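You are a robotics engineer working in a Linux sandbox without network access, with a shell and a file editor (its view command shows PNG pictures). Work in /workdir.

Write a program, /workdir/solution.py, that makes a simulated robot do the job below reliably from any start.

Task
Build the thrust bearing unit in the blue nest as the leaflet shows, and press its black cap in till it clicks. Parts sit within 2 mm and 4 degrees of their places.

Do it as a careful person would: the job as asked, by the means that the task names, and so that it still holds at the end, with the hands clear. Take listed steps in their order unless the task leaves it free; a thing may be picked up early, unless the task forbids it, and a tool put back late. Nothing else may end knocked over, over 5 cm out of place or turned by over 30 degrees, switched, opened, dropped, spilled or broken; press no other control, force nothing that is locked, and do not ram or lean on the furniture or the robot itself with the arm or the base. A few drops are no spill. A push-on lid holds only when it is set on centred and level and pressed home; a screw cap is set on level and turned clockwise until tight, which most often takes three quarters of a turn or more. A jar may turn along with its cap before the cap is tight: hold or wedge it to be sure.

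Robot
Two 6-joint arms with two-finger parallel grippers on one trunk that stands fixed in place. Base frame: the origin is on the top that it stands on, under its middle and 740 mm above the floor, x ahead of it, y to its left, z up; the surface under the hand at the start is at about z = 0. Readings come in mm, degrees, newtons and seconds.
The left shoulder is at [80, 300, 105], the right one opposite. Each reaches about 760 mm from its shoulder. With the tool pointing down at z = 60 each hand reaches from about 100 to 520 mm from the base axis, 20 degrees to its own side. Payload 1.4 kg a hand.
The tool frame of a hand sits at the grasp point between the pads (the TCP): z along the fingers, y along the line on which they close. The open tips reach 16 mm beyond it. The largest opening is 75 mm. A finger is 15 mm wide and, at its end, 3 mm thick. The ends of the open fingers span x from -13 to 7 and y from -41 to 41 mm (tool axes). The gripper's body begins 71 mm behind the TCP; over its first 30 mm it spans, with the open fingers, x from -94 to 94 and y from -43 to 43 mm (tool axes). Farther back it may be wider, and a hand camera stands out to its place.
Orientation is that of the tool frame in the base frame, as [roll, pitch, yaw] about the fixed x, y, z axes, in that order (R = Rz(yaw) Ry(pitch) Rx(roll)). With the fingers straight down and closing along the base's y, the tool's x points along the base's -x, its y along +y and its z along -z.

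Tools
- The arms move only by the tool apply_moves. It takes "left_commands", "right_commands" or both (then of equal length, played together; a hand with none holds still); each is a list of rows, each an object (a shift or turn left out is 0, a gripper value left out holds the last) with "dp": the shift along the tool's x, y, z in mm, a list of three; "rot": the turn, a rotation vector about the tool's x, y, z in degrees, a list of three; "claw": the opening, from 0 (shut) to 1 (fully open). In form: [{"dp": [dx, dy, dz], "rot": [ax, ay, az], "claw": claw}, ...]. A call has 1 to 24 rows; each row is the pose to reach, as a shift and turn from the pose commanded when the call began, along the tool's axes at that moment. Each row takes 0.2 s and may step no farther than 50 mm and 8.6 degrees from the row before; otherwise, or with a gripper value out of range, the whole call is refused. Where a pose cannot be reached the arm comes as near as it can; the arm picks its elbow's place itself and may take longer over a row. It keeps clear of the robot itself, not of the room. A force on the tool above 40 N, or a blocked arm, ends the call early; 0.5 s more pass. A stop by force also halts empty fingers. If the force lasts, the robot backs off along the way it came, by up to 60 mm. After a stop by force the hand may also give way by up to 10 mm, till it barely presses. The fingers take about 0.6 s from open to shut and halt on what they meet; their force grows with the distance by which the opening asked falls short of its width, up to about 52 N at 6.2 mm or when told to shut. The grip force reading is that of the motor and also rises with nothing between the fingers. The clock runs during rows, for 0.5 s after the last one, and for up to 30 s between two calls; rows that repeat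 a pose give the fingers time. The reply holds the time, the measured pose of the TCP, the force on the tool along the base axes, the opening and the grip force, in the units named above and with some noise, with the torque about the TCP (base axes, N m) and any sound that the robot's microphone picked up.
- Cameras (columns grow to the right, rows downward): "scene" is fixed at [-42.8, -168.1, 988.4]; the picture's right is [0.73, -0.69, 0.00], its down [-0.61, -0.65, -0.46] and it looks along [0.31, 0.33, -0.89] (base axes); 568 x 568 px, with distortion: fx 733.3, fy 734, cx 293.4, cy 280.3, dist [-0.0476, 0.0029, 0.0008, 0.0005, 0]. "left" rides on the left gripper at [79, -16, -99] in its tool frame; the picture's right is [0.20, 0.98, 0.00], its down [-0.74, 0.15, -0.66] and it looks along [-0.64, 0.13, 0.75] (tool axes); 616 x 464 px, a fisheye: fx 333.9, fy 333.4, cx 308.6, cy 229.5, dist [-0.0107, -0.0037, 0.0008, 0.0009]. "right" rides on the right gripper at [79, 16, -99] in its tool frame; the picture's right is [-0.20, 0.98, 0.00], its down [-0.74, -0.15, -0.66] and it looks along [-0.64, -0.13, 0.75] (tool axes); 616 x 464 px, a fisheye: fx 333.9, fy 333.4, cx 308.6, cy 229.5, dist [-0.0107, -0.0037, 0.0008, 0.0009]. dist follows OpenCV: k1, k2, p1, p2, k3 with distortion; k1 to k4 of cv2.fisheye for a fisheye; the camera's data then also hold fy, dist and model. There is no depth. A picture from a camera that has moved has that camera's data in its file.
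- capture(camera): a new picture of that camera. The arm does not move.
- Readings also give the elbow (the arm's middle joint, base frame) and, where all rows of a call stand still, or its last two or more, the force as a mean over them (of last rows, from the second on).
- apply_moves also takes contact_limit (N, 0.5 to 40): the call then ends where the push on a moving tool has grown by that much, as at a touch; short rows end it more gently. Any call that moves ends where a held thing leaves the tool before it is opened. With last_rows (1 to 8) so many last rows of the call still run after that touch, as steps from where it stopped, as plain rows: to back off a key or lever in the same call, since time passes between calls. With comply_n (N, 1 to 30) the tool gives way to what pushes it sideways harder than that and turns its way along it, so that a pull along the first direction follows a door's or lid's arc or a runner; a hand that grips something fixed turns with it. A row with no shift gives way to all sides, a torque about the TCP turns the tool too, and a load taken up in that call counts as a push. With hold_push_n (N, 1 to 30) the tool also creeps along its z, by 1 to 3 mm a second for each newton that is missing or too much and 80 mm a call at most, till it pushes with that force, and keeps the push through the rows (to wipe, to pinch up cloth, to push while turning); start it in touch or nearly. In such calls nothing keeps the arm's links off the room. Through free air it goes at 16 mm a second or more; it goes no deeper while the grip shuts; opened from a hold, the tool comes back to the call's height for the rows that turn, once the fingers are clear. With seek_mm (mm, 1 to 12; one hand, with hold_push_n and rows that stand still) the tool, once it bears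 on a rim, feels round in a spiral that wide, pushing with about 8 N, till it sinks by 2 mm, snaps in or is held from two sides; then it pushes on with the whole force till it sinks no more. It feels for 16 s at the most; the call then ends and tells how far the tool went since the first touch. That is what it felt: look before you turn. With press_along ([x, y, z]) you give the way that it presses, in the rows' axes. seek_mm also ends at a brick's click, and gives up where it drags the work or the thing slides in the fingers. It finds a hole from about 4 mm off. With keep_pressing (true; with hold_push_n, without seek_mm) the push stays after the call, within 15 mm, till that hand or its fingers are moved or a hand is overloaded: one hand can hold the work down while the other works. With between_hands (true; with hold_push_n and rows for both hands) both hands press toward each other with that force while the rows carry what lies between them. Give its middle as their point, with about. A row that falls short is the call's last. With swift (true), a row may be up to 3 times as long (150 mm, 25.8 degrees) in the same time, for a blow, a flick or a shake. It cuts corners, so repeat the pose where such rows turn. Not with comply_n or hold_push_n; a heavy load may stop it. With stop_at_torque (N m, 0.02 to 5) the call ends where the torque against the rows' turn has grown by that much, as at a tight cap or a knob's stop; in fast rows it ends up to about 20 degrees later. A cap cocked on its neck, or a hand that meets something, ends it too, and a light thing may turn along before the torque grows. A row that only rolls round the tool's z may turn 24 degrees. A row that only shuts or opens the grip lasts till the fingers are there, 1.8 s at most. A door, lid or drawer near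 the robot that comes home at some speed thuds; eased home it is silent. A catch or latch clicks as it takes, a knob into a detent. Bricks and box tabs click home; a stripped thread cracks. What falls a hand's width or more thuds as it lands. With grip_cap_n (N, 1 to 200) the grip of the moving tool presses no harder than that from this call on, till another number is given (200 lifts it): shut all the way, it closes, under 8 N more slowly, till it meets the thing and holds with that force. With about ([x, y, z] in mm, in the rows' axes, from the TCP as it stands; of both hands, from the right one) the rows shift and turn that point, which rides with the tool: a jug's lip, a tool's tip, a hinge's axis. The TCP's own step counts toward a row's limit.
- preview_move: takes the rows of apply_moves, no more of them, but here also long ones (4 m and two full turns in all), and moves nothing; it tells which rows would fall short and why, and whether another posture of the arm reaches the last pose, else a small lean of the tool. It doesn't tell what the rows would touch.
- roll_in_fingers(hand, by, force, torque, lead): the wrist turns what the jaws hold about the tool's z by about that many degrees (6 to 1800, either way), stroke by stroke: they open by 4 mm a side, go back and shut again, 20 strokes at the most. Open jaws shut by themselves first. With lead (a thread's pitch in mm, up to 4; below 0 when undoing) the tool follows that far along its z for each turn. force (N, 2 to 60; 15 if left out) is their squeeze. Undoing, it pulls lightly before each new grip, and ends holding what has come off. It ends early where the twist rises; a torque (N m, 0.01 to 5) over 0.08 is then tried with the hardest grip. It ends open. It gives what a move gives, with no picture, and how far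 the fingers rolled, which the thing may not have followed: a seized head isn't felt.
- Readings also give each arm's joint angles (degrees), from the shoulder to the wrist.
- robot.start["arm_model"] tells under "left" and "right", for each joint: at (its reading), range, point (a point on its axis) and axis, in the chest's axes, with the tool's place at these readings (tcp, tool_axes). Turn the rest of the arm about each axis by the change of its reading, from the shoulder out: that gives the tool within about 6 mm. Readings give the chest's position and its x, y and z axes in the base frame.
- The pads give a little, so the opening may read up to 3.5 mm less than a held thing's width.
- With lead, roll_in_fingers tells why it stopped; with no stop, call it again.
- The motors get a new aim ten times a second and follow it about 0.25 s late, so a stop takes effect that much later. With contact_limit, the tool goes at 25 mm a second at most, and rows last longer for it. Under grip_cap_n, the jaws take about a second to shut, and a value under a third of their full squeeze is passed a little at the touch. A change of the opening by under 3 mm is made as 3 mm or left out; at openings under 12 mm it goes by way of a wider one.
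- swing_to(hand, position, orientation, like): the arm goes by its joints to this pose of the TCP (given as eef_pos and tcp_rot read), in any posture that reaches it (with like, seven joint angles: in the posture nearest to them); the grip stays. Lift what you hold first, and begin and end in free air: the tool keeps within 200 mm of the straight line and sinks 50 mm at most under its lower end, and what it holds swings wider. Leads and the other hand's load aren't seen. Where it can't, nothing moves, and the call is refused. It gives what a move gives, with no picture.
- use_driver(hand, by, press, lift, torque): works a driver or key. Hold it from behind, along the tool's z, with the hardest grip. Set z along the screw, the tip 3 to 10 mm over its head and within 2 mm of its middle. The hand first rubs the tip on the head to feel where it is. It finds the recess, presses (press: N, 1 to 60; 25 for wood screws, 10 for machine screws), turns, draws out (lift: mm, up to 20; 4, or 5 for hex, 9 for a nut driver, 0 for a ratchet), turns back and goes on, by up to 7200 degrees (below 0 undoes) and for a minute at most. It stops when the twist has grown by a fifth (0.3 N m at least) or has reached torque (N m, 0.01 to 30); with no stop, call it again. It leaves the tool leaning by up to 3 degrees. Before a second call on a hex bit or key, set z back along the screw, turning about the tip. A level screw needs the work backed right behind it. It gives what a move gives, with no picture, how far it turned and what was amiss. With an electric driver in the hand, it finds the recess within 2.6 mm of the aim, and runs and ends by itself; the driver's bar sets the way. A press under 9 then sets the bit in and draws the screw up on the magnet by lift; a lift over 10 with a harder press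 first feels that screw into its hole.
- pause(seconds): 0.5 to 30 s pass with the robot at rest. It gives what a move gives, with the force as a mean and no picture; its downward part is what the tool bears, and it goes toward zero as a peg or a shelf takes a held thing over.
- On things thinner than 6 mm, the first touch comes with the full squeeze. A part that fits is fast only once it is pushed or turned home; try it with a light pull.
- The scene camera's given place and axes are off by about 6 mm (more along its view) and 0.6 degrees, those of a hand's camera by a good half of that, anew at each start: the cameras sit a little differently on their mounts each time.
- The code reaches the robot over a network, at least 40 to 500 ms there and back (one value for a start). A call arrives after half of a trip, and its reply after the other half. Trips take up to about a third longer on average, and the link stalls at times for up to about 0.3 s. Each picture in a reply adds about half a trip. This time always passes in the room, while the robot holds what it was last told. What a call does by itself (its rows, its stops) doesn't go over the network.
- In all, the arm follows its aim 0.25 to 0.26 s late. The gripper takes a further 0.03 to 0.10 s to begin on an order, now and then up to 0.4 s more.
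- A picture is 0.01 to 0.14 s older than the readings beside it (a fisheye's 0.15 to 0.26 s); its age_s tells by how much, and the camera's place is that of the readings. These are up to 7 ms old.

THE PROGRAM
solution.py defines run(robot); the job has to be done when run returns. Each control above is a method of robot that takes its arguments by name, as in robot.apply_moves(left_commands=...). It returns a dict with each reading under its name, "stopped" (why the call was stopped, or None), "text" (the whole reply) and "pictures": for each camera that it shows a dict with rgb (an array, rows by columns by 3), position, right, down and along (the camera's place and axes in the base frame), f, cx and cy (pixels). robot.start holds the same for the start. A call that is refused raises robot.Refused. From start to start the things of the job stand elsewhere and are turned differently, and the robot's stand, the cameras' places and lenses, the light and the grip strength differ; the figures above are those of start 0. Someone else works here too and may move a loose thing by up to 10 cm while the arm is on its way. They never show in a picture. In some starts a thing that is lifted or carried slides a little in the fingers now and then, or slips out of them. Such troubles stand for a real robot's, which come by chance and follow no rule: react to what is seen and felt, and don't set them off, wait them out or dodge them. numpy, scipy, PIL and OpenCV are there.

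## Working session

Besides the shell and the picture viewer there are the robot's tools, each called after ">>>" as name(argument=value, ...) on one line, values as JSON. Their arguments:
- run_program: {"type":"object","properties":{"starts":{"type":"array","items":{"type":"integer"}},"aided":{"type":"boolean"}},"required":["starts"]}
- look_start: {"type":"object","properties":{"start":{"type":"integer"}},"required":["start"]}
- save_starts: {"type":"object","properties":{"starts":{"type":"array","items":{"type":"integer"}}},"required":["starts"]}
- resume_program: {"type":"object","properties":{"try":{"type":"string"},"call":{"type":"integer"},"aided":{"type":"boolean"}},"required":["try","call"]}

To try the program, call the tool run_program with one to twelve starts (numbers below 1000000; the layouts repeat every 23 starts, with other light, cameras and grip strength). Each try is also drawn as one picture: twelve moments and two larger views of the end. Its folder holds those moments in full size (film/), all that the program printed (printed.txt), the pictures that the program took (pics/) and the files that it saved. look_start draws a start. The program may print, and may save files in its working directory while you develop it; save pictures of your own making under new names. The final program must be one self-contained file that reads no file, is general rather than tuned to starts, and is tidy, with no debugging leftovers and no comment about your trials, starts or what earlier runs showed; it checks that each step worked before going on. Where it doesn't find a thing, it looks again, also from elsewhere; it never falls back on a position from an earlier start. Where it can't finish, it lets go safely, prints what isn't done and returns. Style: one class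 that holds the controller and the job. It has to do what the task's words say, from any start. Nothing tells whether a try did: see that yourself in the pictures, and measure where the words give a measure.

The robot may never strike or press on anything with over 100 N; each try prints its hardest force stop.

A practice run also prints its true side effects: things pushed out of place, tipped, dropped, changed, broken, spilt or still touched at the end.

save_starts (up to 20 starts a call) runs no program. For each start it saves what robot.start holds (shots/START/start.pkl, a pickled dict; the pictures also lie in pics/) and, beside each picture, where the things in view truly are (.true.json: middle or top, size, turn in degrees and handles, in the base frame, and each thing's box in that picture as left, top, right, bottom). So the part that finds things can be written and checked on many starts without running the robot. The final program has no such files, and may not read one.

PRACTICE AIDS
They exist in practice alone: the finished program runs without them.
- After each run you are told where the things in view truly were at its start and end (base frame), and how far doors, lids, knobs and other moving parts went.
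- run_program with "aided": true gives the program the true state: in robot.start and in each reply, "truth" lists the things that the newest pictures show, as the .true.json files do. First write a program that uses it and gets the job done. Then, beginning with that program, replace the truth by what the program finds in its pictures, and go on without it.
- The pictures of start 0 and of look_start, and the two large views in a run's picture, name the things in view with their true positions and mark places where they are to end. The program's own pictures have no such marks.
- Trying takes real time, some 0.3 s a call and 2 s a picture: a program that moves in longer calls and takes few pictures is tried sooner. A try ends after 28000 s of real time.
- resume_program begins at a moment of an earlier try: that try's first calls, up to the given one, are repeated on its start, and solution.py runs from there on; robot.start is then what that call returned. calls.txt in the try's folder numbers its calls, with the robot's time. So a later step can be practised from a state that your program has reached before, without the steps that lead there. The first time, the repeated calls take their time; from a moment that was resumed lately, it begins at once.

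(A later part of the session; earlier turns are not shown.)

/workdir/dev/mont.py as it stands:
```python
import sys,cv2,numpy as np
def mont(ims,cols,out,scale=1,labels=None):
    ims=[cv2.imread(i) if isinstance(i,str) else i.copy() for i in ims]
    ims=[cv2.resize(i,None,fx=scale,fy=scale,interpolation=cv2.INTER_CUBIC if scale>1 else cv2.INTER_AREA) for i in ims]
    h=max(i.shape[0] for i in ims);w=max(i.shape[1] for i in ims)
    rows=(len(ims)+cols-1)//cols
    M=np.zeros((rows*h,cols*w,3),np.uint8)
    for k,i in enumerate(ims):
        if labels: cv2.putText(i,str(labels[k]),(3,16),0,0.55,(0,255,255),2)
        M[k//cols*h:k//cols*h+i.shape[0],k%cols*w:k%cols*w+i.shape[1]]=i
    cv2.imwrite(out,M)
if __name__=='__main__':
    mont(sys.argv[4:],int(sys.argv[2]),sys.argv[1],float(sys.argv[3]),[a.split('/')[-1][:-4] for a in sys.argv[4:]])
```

View /workdir/dev/v.png

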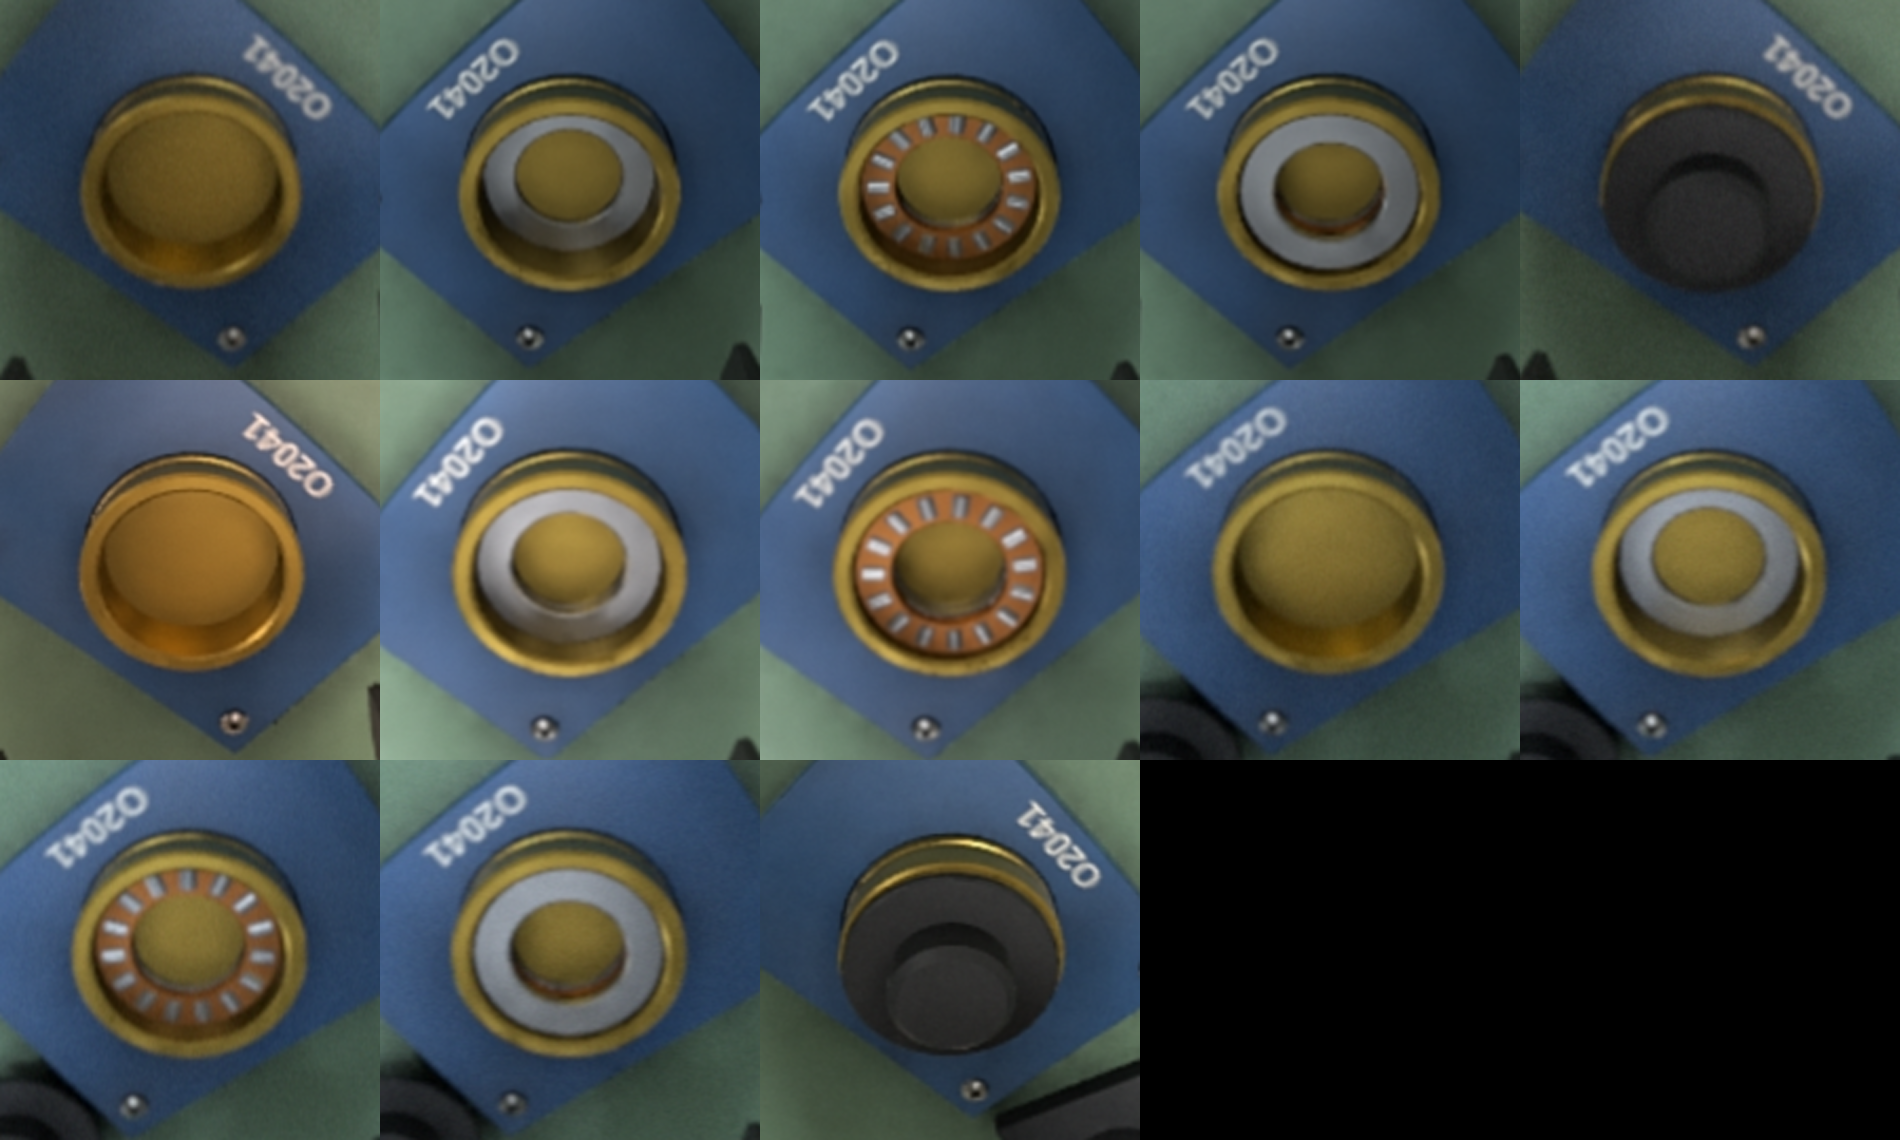

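```bash
cd /workdir/dev; wc -l src/*; cat src/a_geo.py src/b_vis.py
```

```text
   70 src/a_geo.py
  241 src/b_vis.py
   62 src/c_arm.py
  438 src/d_job.py
  811 total
"""Builds the thrust bearing unit in the blue nest: cup, washer, roller cage, washer, cap.

Lengths are in mm, angles in degrees, poses are 4 x 4 matrices.
"""
from itertools import product
from types import SimpleNamespace

import cv2
import numpy as np
from numpy.linalg import inv, norm
from scipy.spatial.transform import Rotation

HANDS = ("left", "right")
ORDER = ("cup", "washer", "cage", "washer", "cap")

# Things, from the middle of their foot: round edges as (radius, z), and the
# bodies that hide them as (inner radius, outer radius, lowest z, highest z).
EDGES = {
    "nest": [(31.0, 13.0), (30.6, 6.0)],
    "cup": [(30.0, 26.3), (25.4, 26.4), (25.4, 8.0), (30.0, 0.6)],
    "washer": [(24.9, 4.1), (15.3, 4.1), (24.9, 0.4)],
    "cage": [(24.5, 5.0), (15.2, 5.0), (24.5, 1.2)],
    "cap": [(28.5, 18.3), (28.5, 15.4), (16.0, 18.7), (16.0, 30.3), (13.7, 33.0), (14.5, 0.8)],
}
BODIES = {
    "nest": [(30.6, 48.0, 0, 13.0)],
    "cup": [(25.4, 30.0, 0, 27.0), (-1, 30.0, 0, 8.0)],
    "washer": [(15.2, 25.0, 0, 4.5)],
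    "cage": [(15.1, 24.5, 1.0, 5.0)],
    "cap": [(-1, 28.5, 15.0, 18.7), (-1, 16.0, 17.0, 30.3), (-1, 14.0, 0, 33.0)],
}
NEST_HALF, NEST_TOP = (62.0, 48.0), 13.0
PEG_SHOULDER = 22.0
SHEET_HALF, SHEET_LENGTH, SHEET_LEAN = 210.0, 300.0, 61.5

# One finger in the tool's axes, y from its pad: its outline as the camera sees it, and its bulk.
FINGER_LINE = np.array([(-19.4, 0.18, 0), (-10.6, 0, 9), (-4.4, 0.05, 16), (6, 0.16, 16),
                        (6, 2.9, 16), (5.8, 5.0, 5), (5.8, 6.75, -5)])
FINGER_BULK = np.vstack([FINGER_LINE, [(-70, 0, -55), (-70, 25, -55), (6, 0, -60), (6, 24, -45)]])


def frame(shift=(0, 0, 0), turn=(0, 0, 0)):
    """The pose made of a shift and a rotation vector."""
    pose = np.eye(4)
    pose[:3, :3] = cv2.Rodrigues(np.radians(np.asarray(turn, float)))[0]
    pose[:3, 3] = shift
    return pose


def turn_of(pose):
    return Rotation.from_matrix(pose[:3, :3]).as_rotvec(degrees=True)


def apply(pose, points):
    return np.asarray(points, float) @ pose[:3, :3].T + pose[:3, 3]


def ramp(value, zero, one):
    return np.clip((value - zero) / (one - zero), 0, 1)


def circle(radius, z, count=72):
    angle = np.arange(count) * 2 * np.pi / count
    return np.c_[radius * np.cos(angle), radius * np.sin(angle), np.full(count, float(z))]


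def lattice(*axes):
    return np.stack(np.meshgrid(*axes, indexing="ij"), -1).astype(float)


def camera_of(picture):
    axes = Rotation.from_matrix(np.transpose([picture["right"], picture["down"], picture["along"]]))
    return frame(picture["position"], axes.as_rotvec(degrees=True))


def make_view(picture, camera):
    """A picture made ready for measuring; its colours are told relative to the green bench."""
    rgb = picture["rgb"].astype(np.float32)
    log = np.log(cv2.GaussianBlur(rgb, (0, 0), 0.8) + 8)
    tone = log @ np.float32([[1 / 3, 1, 0.5], [1 / 3, 0, -1], [1 / 3, -1, 0.5]])
    bench = (tone[..., 2] < -0.11) & (log.argmax(-1) == 1)
    tone -= np.median(tone[bench] if bench.any() else tone.reshape(-1, 3), 0)
    grey = rgb.mean(-1, keepdims=True)
    return SimpleNamespace(lens=picture, camera=camera, tone=tone,
                           vivid=cv2.GaussianBlur(2 * rgb - grey, (0, 0), 0.7),
                           clear=np.ones(rgb.shape[:2], np.float32))


def project(view, points):
    """The pixels at which points of the base frame appear."""
    x, y, z = np.moveaxis(apply(inv(view.camera), points), -1, 0)
    lens, k = view.lens, view.lens["dist"]
    if lens["model"] == "fisheye":
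        r = np.hypot(x, y) + 1e-9
        t = np.arctan2(r, z)
        scale = t * np.polyval([k[3], k[2], k[1], k[0], 1], np.minimum(t * t, 2)) / r
        u, v = x * scale, y * scale
    else:
        a, b = x / np.maximum(z, 50), y / np.maximum(z, 50)
        r = np.minimum(a * a + b * b, 0.6)
        scale = np.polyval([k[4], k[1], k[0], 1], r)
        u = a * scale + 2 * k[2] * a * b + k[3] * (r + 2 * a * a)
        v = b * scale + 2 * k[3] * a * b + k[2] * (r + 2 * b * b)
    return np.stack([lens["f"] * u + lens["cx"], lens["fy"] * v + lens["cy"]], -1)


def sample(image, pixels):
    return cv2.remap(image, pixels.astype(np.float32), None, cv2.INTER_LINEAR)


def cover(view, points, margin=0):
    """The mask of the picture's part that the hull of these points covers."""
    mask = np.zeros_like(view.clear)
    hull = cv2.convexHull(np.rint(project(view, points)).astype(np.int32).reshape(-1, 2))
    cv2.fillConvexPoly(mask, hull, 1.0)
    if margin:
        cv2.polylines(mask, [hull], True, float(margin > 0), 2 * abs(margin))
    return mask


def without(view, *masks):
    """The view with these parts of it left out."""
    return SimpleNamespace(**{**vars(view), "clear": view.clear * (1 - np.max(masks, 0))})


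def bulk(kind, pose):
    return apply(pose, np.vstack([circle(r, z, 36) for _, r, *ends in BODIES[kind] for z in ends]))


def colours(tone):
    """How well each pixel's colour suits each kind of thing, from 0 to 1."""
    light, warm, pale = np.moveaxis(tone, -1, 0)
    grey = ramp(pale, 0.06, 0.12) * ramp(abs(warm), 0.4, 0.25)
    return {"nest": ramp(warm, -0.2, -0.35) * ramp(pale, 0.03, 0.1),
            "cup": ramp(warm, 0.3, 0.5) * ramp(pale, 0.12, 0.04),
            "cage": ramp(warm, 0.1, 0.3) * ramp(pale, 0.03, 0.1),
            "washer": grey * ramp(warm, 0.3, 0.15),
            "cap": grey * ramp(light, -0.1, -0.35),
            "paper": grey * ramp(light, -0.25, 0.05),
            "bench": ramp(pale, 0.12, 0.06) * ramp(abs(warm), 0.3, 0.15)}


def band(inner, outer, cell):
    """A kernel that takes the mean over a ring, and the direction of each of its cells."""
    steps = np.arange(-int(outer / cell) - 1, int(outer / cell) + 2) * cell
    x, y = np.moveaxis(lattice(steps, steps), -1, 0)
    weight = ramp(abs(np.hypot(x, y) - (inner + outer) / 2) - (outer - inner) / 2, cell / 2, -cell / 2)
    return weight / weight.sum(), np.arctan2(y, x)


def spot(view, kind, foot, centre, half):
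    """Places of a level patch that look like the thing by colour and outline: (score, position), best first."""
    cell = 1.5
    hole, radius, _, top = BODIES[kind][0]
    points = lattice(*[c + np.arange(-h - 70, h + 70, cell) for c, h in zip(centre, half)], [foot + top])[:, :, 0]
    pixels = project(view, points)
    tone, clear = sample(view.tone, pixels), cv2.erode(sample(view.clear, pixels), None)
    colour = colours(tone)[kind]

    def mean(layer, inner, outer):
        kernel = band(inner, outer, cell)[0]
        return cv2.filter2D(layer * clear, -1, kernel) / np.maximum(cv2.filter2D(clear, -1, kernel), 0.7)

    smooth = cv2.GaussianBlur(tone * np.float32([1, 0.7, 1.5]), (0, 0), 0.8)
    gx, gy = np.gradient(smooth, axis=(0, 1))
    power = (gx * gx + gy * gy).sum(-1) + 0.04 ** 2
    along, across = clear * (gx * gx - gy * gy).sum(-1) / power, clear * (2 * gx * gy).sum(-1) / power

    def roundness(r):
        kernel, angle = band(r - 1, r + 1, cell)
        return cv2.filter2D(along, -1, kernel * np.cos(2 * angle)) + cv2.filter2D(across, -1, kernel * np.sin(2 * angle))

    if kind == "nest":
        score = (mean(colour, 32, 46) - 1.5 * mean(colour, 80, 90)).clip(0) * (0.6 + 0.4 * roundness(hole))
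    elif kind in ("cup", "cap"):
        score = (mean(colour, -2, radius - 3) - 0.7 * mean(colour, 38, 44)).clip(0) * (0.25 + roundness(radius))
    else:
        score = np.sqrt(mean(colour, hole + 2, radius - 2).clip(0)) * (roundness(radius) + roundness(hole)) / 2
    peaks = (score == cv2.dilate(score, np.ones((21, 21)))) & (score > 0.2)
    return sorted(zip(score[peaks], points[peaks] - (0, 0, top)), key=lambda peak: -peak[0])


def along_sides(corners, spacing):
    """Points along a chain of straight edges, and the edges' directions there."""
    points, ways = [], []
    for a, b in zip(corners, corners[1:]):
        shares = np.linspace(0, 1, int(norm(b - a) / spacing) + 3)[1:-1]
        points += [a + share * (b - a) for share in shares]
        ways += [(b - a) / norm(b - a)] * len(shares)
    return np.array(points), np.array(ways)


def outline(kind, eye):
    """Points and directions of the edges of a thing that show from eye, all in its own axes."""
    if kind == "fingers":
        points, ways = along_sides(FINGER_LINE + (0, 37.5, 0), 1.3)
        return np.vstack([points, points * (1, -1, 1)]), np.vstack([ways, ways * (1, -1, 1)])
    points = np.vstack([circle(r, z, int(3 * r)) for r, z in EDGES[kind]])
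    ways = np.cross((0, 0, 1), points) / norm(points[:, :2], axis=1, keepdims=True)
    rays = (eye - points) / norm(eye - points, axis=1, keepdims=True)
    probes = points[:, None] + rays[:, None] * np.arange(1.5, 70, 0.7)[:, None]
    r, z = norm(probes[..., :2], axis=-1), probes[..., 2]
    shows = np.ones(len(points), bool)
    for inner, outer, low, high in BODIES[kind]:
        shows &= ~((r > inner + 0.3) & (r < outer - 0.4) & (z > low + 0.3) & (z < high - 0.3)).any(1)
    points, ways = points[shows], ways[shows]
    if kind == "nest":
        corners = np.array([(1, 1, 0), (-1, 1, 0), (-1, -1, 0), (1, -1, 0), (1, 1, 0)]) * (*NEST_HALF, 0)
        foot, way = along_sides(corners, 4)
        near = np.cross(eye - foot, way)[:, 2] > 0
        points, ways = np.vstack([points, foot + (0, 0, NEST_TOP), foot[near]]), np.vstack([ways, way, way[near]])
    return points, ways


def nearest_edges(view, pixels, normals, reach):
    """For every half pixel along each normal: where the nearest edge lies, and how plain it is."""
    steps = np.arange(-reach - 1.5, reach + 1.6, 0.5)
    lines = pixels[:, None] + steps[:, None] * normals[:, None]
    sideways = (normals[:, ::-1] * (1, -1))[:, None]
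    profile = np.mean([sample(view.vivid, lines + k * sideways) for k in (-2, -1, 0, 1, 2)], 0)
    slope = norm(profile[:, 4:] - profile[:, :-4], axis=-1)
    before, here, after, steps = slope[:, :-2], slope[:, 1:-1], slope[:, 2:], steps[3:-3]
    faint = 2 + 0.03 * profile[:, 3:-3].mean(-1)
    plain = ramp(here, faint, 3 * faint) * (here >= before) * (here > after)
    places = steps + 0.25 * np.clip((before - after) / np.minimum(before - 2 * here + after, -1e-6), -1, 1)
    cost = abs(steps[:, None] - steps).astype(np.float32) + np.where(plain > 0, 2 - 2 * plain, 99)[:, None]
    nearest = cost.argmin(-1)
    return np.take_along_axis(places, nearest, 1), np.take_along_axis(plain, nearest, 1)


def fit(view, kind, guess, spread, reach=14):
    """Lays a thing's edges on those of the picture.

    spread is the doubt in the guess along and about its own axes. Gives the pose and
    the share of the visible edges that the picture bears out.
    """
    rng = np.random.default_rng(0)
    prior = np.diag(1 / np.square(spread, dtype=float))
    change, support = np.zeros(6), 0.0

    def posed(x):
        return guess @ frame(x[:3], x[3:])

    for reach, tries in ((reach, 150), (5, 30), (3, 1)):
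        points, ways = outline(kind, (inv(posed(change)) @ view.camera)[:3, 3])
        pixels = project(view, apply(posed(change), points))
        shows = sample(view.clear, pixels[None])[0] > 0.99
        if shows.sum() < 20:
            return guess, 0.0
        points, ways, pixels = points[shows], ways[shows], pixels[shows]
        normals = (project(view, apply(posed(change), points + 0.1 * ways)) - pixels)[:, ::-1] * (1, -1)
        normals /= norm(normals, axis=1, keepdims=True)
        slopes = np.transpose([((project(view, apply(posed(change + step), points)) - pixels) * normals).sum(1) / 0.01
                               for step in 0.01 * np.eye(6)])
        places, plain = nearest_edges(view, pixels, normals, reach)
        count, rows = len(points), np.arange(len(points))
        scatter = inv(prior + slopes.T @ slopes / (count * (reach / 3.5) ** 2))
        moves = rng.multivariate_normal(np.zeros(6), scatter, tries, method="cholesky")
        moves[0] = 0
        for width in np.geomspace(reach / 4, 0.6, 8):
            shifts = moves @ slopes.T
            cells = np.rint(2 * (shifts.clip(-reach, reach) + reach)).astype(int)
            misses = places[rows, cells] - shifts
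            weights = plain[rows, cells] / (1 + (misses / width) ** 2) ** 2 * 150 / count
            pull = (weights * misses) @ slopes - (change + moves) @ prior
            moves += np.linalg.solve((slopes.T * weights[:, None]) @ slopes + prior, pull[..., None])[..., 0]
        supports = (plain[rows, cells] * np.exp(-0.5 * (misses / 0.8) ** 2)).mean(1)
        best = np.argmax(supports - 0.004 * ((change + moves) ** 2 @ prior).sum(1))
        change, support = change + moves[best], supports[best]
    return posed(change), support


def sheet_points(across, up):
    """Points of the leaflet's sheet; its axes are x backward and y along its foot."""
    lean = np.radians(SHEET_LEAN)
    return lattice(up, across).reshape(-1, 2) @ [[np.cos(lean), 0, np.sin(lean)], [0, 1, 0]]


def find_leaflet(views):
    """The leaflet's pose: where a sheet that faces the robot has most paper inside its border and least outside."""
    paper = 0
    for view in views:
        tint = colours(view.tone)
        paper += cv2.GaussianBlur((tint["paper"] - 0.2 - tint["bench"]) * view.clear, (0, 0), 2) / len(views)
    across, up = np.linspace(10 - SHEET_HALF, SHEET_HALF - 10, 10), np.linspace(10, SHEET_LENGTH - 10, 6)
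    layers = [(paper, sheet_points(across, up)), (-paper, sheet_points(across, [0]) - (12, 0, 0)),
              (-paper.clip(-0.3), sheet_points([-SHEET_HALF - 12, SHEET_HALF + 12], up))]
    rng = np.random.default_rng(0)
    tries = rng.uniform((0, -700, -60), (900, 700, 60), (30000, 3))
    tries[:, 2] += np.degrees(np.arctan2(tries[:, 1], tries[:, 0]))
    for scatter in (30, 20, 12, 8, 5, 3, 0):
        score = 0
        for layer, points in layers:
            flat = (tries[:, :1] + 1j * tries[:, 1:2]
                    + np.exp(1j * np.radians(tries[:, 2:])) * (points[:, 0] + 1j * points[:, 1]))
            placed = np.stack([flat.real, flat.imag, np.broadcast_to(points[:, 2], flat.shape)], -1)
            score = score + sample(layer, project(view, placed)).sum(1)
        best = tries[np.argsort(-score)[:200]]
        tries = np.repeat(best, 25, 0) + rng.normal(size=(5000, 3)) * scatter * (1, 1, 0.3)
    return frame((*best[0, :2], 0), (0, 0, best[0, 2]))


def shadow(view, balls):
    """The mask of what balls (x, y, z, radius) hide."""
    mask = np.zeros_like(view.clear)
    sizes = view.lens["f"] * balls[:, 3] / norm(balls[:, :3] - view.camera[:3, 3], axis=1)
    for pixel, size in zip(project(view, balls[:, :3]), sizes):
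        cv2.circle(mask, (int(pixel[0]), int(pixel[1])), int(size), 1.0, -1)
    return mask
```

```bash
cd /workdir/dev; cat src/c_arm.py; cat mk.sh dbg.py fl.py; cat ../solution.py
```

```text
ARM_FOOT = {"left": np.array([60.0, 300.0, 105.0]), "right": np.array([60.0, -300.0, 105.0])}
SHOULDER_OUT, UPPER_ARM, FOREARM, WRIST_LINK, ELBOW_BEND = 20.0, 264.0, 252.2, 74.0, 13.76
WRIST_TO_TCP = np.array([44.0, 0, 166.3])
JOINT_RANGE = np.array([(-140, 140), (-88, 118), (2, 175), (-88, 88), (-88, 88), (-118, 118)])


def links(hand, joints):
    """The poses of shoulder, elbow, wrist, hand and tool."""
    swing, shoulder, elbow, pitch, side, roll = joints
    chain = [frame(ARM_FOOT[hand], (0, 0, swing)) @ frame((SHOULDER_OUT, 0, 0), (0, shoulder, 0))]
    chain.append(chain[-1] @ frame((0, 0, UPPER_ARM), (0, elbow - ELBOW_BEND, 0)))
    chain.append(chain[-1] @ frame((0, 0, FOREARM), (0, pitch + ELBOW_BEND, 0)))
    chain.append(chain[-1] @ frame((0, 0, WRIST_LINK), (side, 0, 0)) @ frame(turn=(0, 0, roll)))
    return chain + [chain[-1] @ frame(WRIST_TO_TCP)]


def joints_for(hand, tool):
    """The joint angles of a tool pose; out of reach, the elbow comes out straight."""
    x, y, z = apply(tool, -WRIST_TO_TCP) - ARM_FOOT[hand]
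    swing = np.arctan2(y, x)
    axes = frame(turn=(0, 0, -np.degrees(swing)))[:3, :3] @ tool[:3, :3]
    pitch, side, roll = Rotation.from_matrix(axes).as_euler("YXZ")
    pitch %= 2 * np.pi
    out, up = np.hypot(x, y) - SHOULDER_OUT - WRIST_LINK * np.sin(pitch), z - WRIST_LINK * np.cos(pitch)
    bend = np.arccos(np.clip((out ** 2 + up ** 2 - UPPER_ARM ** 2 - FOREARM ** 2) / (2 * UPPER_ARM * FOREARM), -1, 1))
    shoulder = np.arctan2(out, up) - np.arctan2(FOREARM * np.sin(bend), UPPER_ARM + FOREARM * np.cos(bend))
    joints = np.degrees([swing, shoulder, bend, pitch - shoulder - bend, side, roll])
    return joints + (0, 0, ELBOW_BEND, -ELBOW_BEND, 0, 0)


def string(a, b, radius, count):
    return np.c_[np.linspace(a, b, count), np.full(count, radius)]


MAST = np.vstack([[(0, 0, 0, 55), (0, 0, 45, 40)], string((0, 0, 90), (-135, 0, 460), 30, 14)])
HAND_BALLS = np.array([(-5, 25, -5, 20), (-5, -25, -5, 20), (-20, 30, -40, 32), (-20, -30, -40, 32),
                       (-25, 25, -80, 36), (-25, -25, -80, 36), (-65, 25, -75, 36), (-65, -25, -75, 36),
                       (-44, 0, -125, 42), (-44, 0, -170, 42), (-88, 0, -170, 38), (25, 0, -110, 30), (75, 0, -112, 36)])


def arm_balls(hand, joints):
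    """Balls (x, y, z, radius) that fill an arm."""
    shoulder, elbow, wrist, _, tool = links(hand, joints)
    knee = apply(elbow, (-45, 0, 65))
    return np.vstack([string(ARM_FOOT[hand] - (0, 0, 85), shoulder[:3, 3], 48, 3),
                      string(shoulder[:3, 3], elbow[:3, 3], 42, 8), string(elbow[:3, 3], knee, 48, 3),
                      string(knee, wrist[:3, 3], 40, 7), np.c_[apply(tool, HAND_BALLS[:, :3]), HAND_BALLS[:, 3]]])


def pose_of(reading, hand):
    turn = Rotation.from_euler("xyz", reading[hand + "_tcp_rot"], degrees=True)
    return frame(reading[hand + "_eef_pos"], turn.as_rotvec(degrees=True))


def hand_view(picture, tool, mount, opening):
    """A hand camera's view, less what the gripper hides."""
    view = make_view(picture, tool @ mount)
    finger = FINGER_BULK + (0, opening / 2, 0)
    palm = lattice([-85, 6], [-62, 0, 62], [-60, -120]).reshape(-1, 3)
    return without(view, *[cover(view, apply(tool, part), 3) for part in (finger, finger * (1, -1, 1), palm)])


cd /workdir/dev; cat src/*.py > prog.py
"""dev hooks: logs calls and fits, saves overlays"""
import prog,pickle,os,time
from prog import *
np.set_printoptions(precision=2,suppress=True,linewidth=200)
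FITS=[];N=[0]
def overlay(view,kind,pose,size=420,label=''):
    P,_=prog.outline(kind,(inv(pose)@view.camera)[:3,3]);uv=project(view,apply(pose,P))
    ok=sample(view.clear,uv[None])[0]>.99
    c=(uv.min(0)+uv.max(0))/2;r=max((uv.max(0)-uv.min(0)).max()/2+14,30);k=size/2/r
    im=cv2.warpAffine(view.lens['rgb'][...,::-1].astype(np.uint8),np.array([[k,0,size/2-k*c[0]],[0,k,size/2-k*c[1]]]),(size,size),flags=cv2.INTER_CUBIC)
    im=(255*(im/255.)**.7).astype(np.uint8)
    for q,o in zip(uv,ok):
        if o: cv2.circle(im,tuple((((q-c)*k+size/2)*8).astype(int)),6,(0,0,255),-1,cv2.LINE_AA,3)
    cv2.putText(im,label,(3,16),0,.55,(0,255,255),2)
    return im
_fit=prog.fit
def fit(view,kind,guess,spread,*a,**k):
    pose,s=_fit(view,kind,guess,spread,*a,**k);d=inv(guess)@pose;N[0]+=1
    print(f'    fit#{N[0]} {kind} sup {s:.2f} at',pose[:3,3],'tilt',np.degrees(pose[:2,2]),'d',d[:3,3],turn_of(d))
    os.makedirs('fits',exist_ok=True)
    cv2.imwrite(f'fit{N[0]:03d}_{kind}.jpg',overlay(view,kind,pose,label=f'{N[0]} {kind} {s:.2f}'))
    FITS.append(dict(n=N[0],lens={**view.lens,'rgb':cv2.imencode('.png',view.lens['rgb'].astype(np.uint8))[1]},camera=view.camera,clear=np.packbits(view.clear>.5),kind=kind,guess=guess,spread=spread,a=a,pose=pose,s=s))
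    return pose,s
prog.fit=fit
def save(): pickle.dump(FITS,open('fits.pkl','wb'))
class Spy:
    def __init__(s,r): s.r=r;s.n=0
    def __getattr__(s,k):
        f=getattr(s.r,k)
        if k in('start','Refused'): return f
        def g(**kw):
            s.n+=1;o=f(**kw)
            ex=[l for l in o.get('text','').split('\n') if not l.startswith(('left_','right_','chest','time_s','left joints allow','right joints allow','stops so far'))] if k not in('capture','preview_move') else []
            if o.get('stopped') or ex: print('   !call',s.n,k,o.get('stopped'),[e[:300] for e in ex])
            return o
        return g
def traced(cls,verbose=True):
    class T(cls):
        def glide(s,hand,goal,*a,**k):
            r=super().glide(hand,goal,*a,**k)
            if verbose: print(f'  c{s.robot.n} glide',hand,goal[:3,3],'miss',s.tool(hand)[:3,3]-goal[:3,3],'dq',s.joints(hand)-joints_for(hand,goal))
            return r
        def settle(s,hand,goal,*a,**k):
            n=s.robot.n;r=super().settle(hand,goal,*a,**k)
            print(f'  c{s.robot.n} settle {s.robot.n-n} calls miss',apply(s.tool(hand),PAD)-apply(goal,PAD),'rot',turn_of(inv(goal)@s.tool(hand)))
            return r
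        def jaws(s,hand,*a,**k):
            t=s.tool(hand);r=super().jaws(hand,*a,**k)
            print(f'  c{s.robot.n} jaws',a,s.reading[hand+'_grip_width'],s.reading[hand+'_grip_force'],'moved',(inv(t)@s.tool(hand))[:3,3]);return r
        def note(s,t,axis,hand,held,kind):
            e=inv(axis)@s.tool(hand)@held;print(f'REL c{s.robot.n}',kind,t,e[:3,3]-(0,0,MOUTH[kind]),turn_of(e),s.reading[hand+'_ft_force'])
        def choose(s,kind,part,hands):
            n=s.robot.n;p=super().choose(kind,part,hands);print(f'PLAN c{s.robot.n}',kind,part[:3,3],p.hand,'lean',p.lean,'twist',p.twist,'dip',p.dip,'previews',s.robot.n-n);s.plan=p;return p
        def in_hand(s,hand,view,kind,held):
            h=super().in_hand(hand,view,kind,held);e=grasp(kind,s.plan.lean)@h;print('  HELD',kind,e[:3,3],turn_of(e));return h
        def send(s,hand,*a,**k):
            super().send(hand,*a,**k)
            if norm(s.reading[hand+'_ft_force'])>9: print(f'  c{s.robot.n} FORCE',s.reading[hand+'_ft_force'],s.reading[hand+'_eef_pos'],s.reading[hand+'_tcp_rot'])
    return T
def run(robot):
    try: traced(BearingJob)(Spy(robot)).build()
    finally: save()
"""offline access to saved fits"""
import prog,pickle,glob,sys
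from prog import *
from mont import mont
np.set_printoptions(precision=2,suppress=True,linewidth=200)
def load(run):
    return pickle.load(open(f'/workdir/runs/{run}/fits.pkl','rb'))
def view(F):
    lens={**F['lens'],'rgb':cv2.imdecode(F['lens']['rgb'],1)}
    v=make_view(lens,F['camera']);v.clear=np.unpackbits(F['clear'])[:v.clear.size].reshape(v.clear.shape).astype(np.float32);return v
import sys; sys.path.insert(0,'/workdir/dev')
from dbg import run
```

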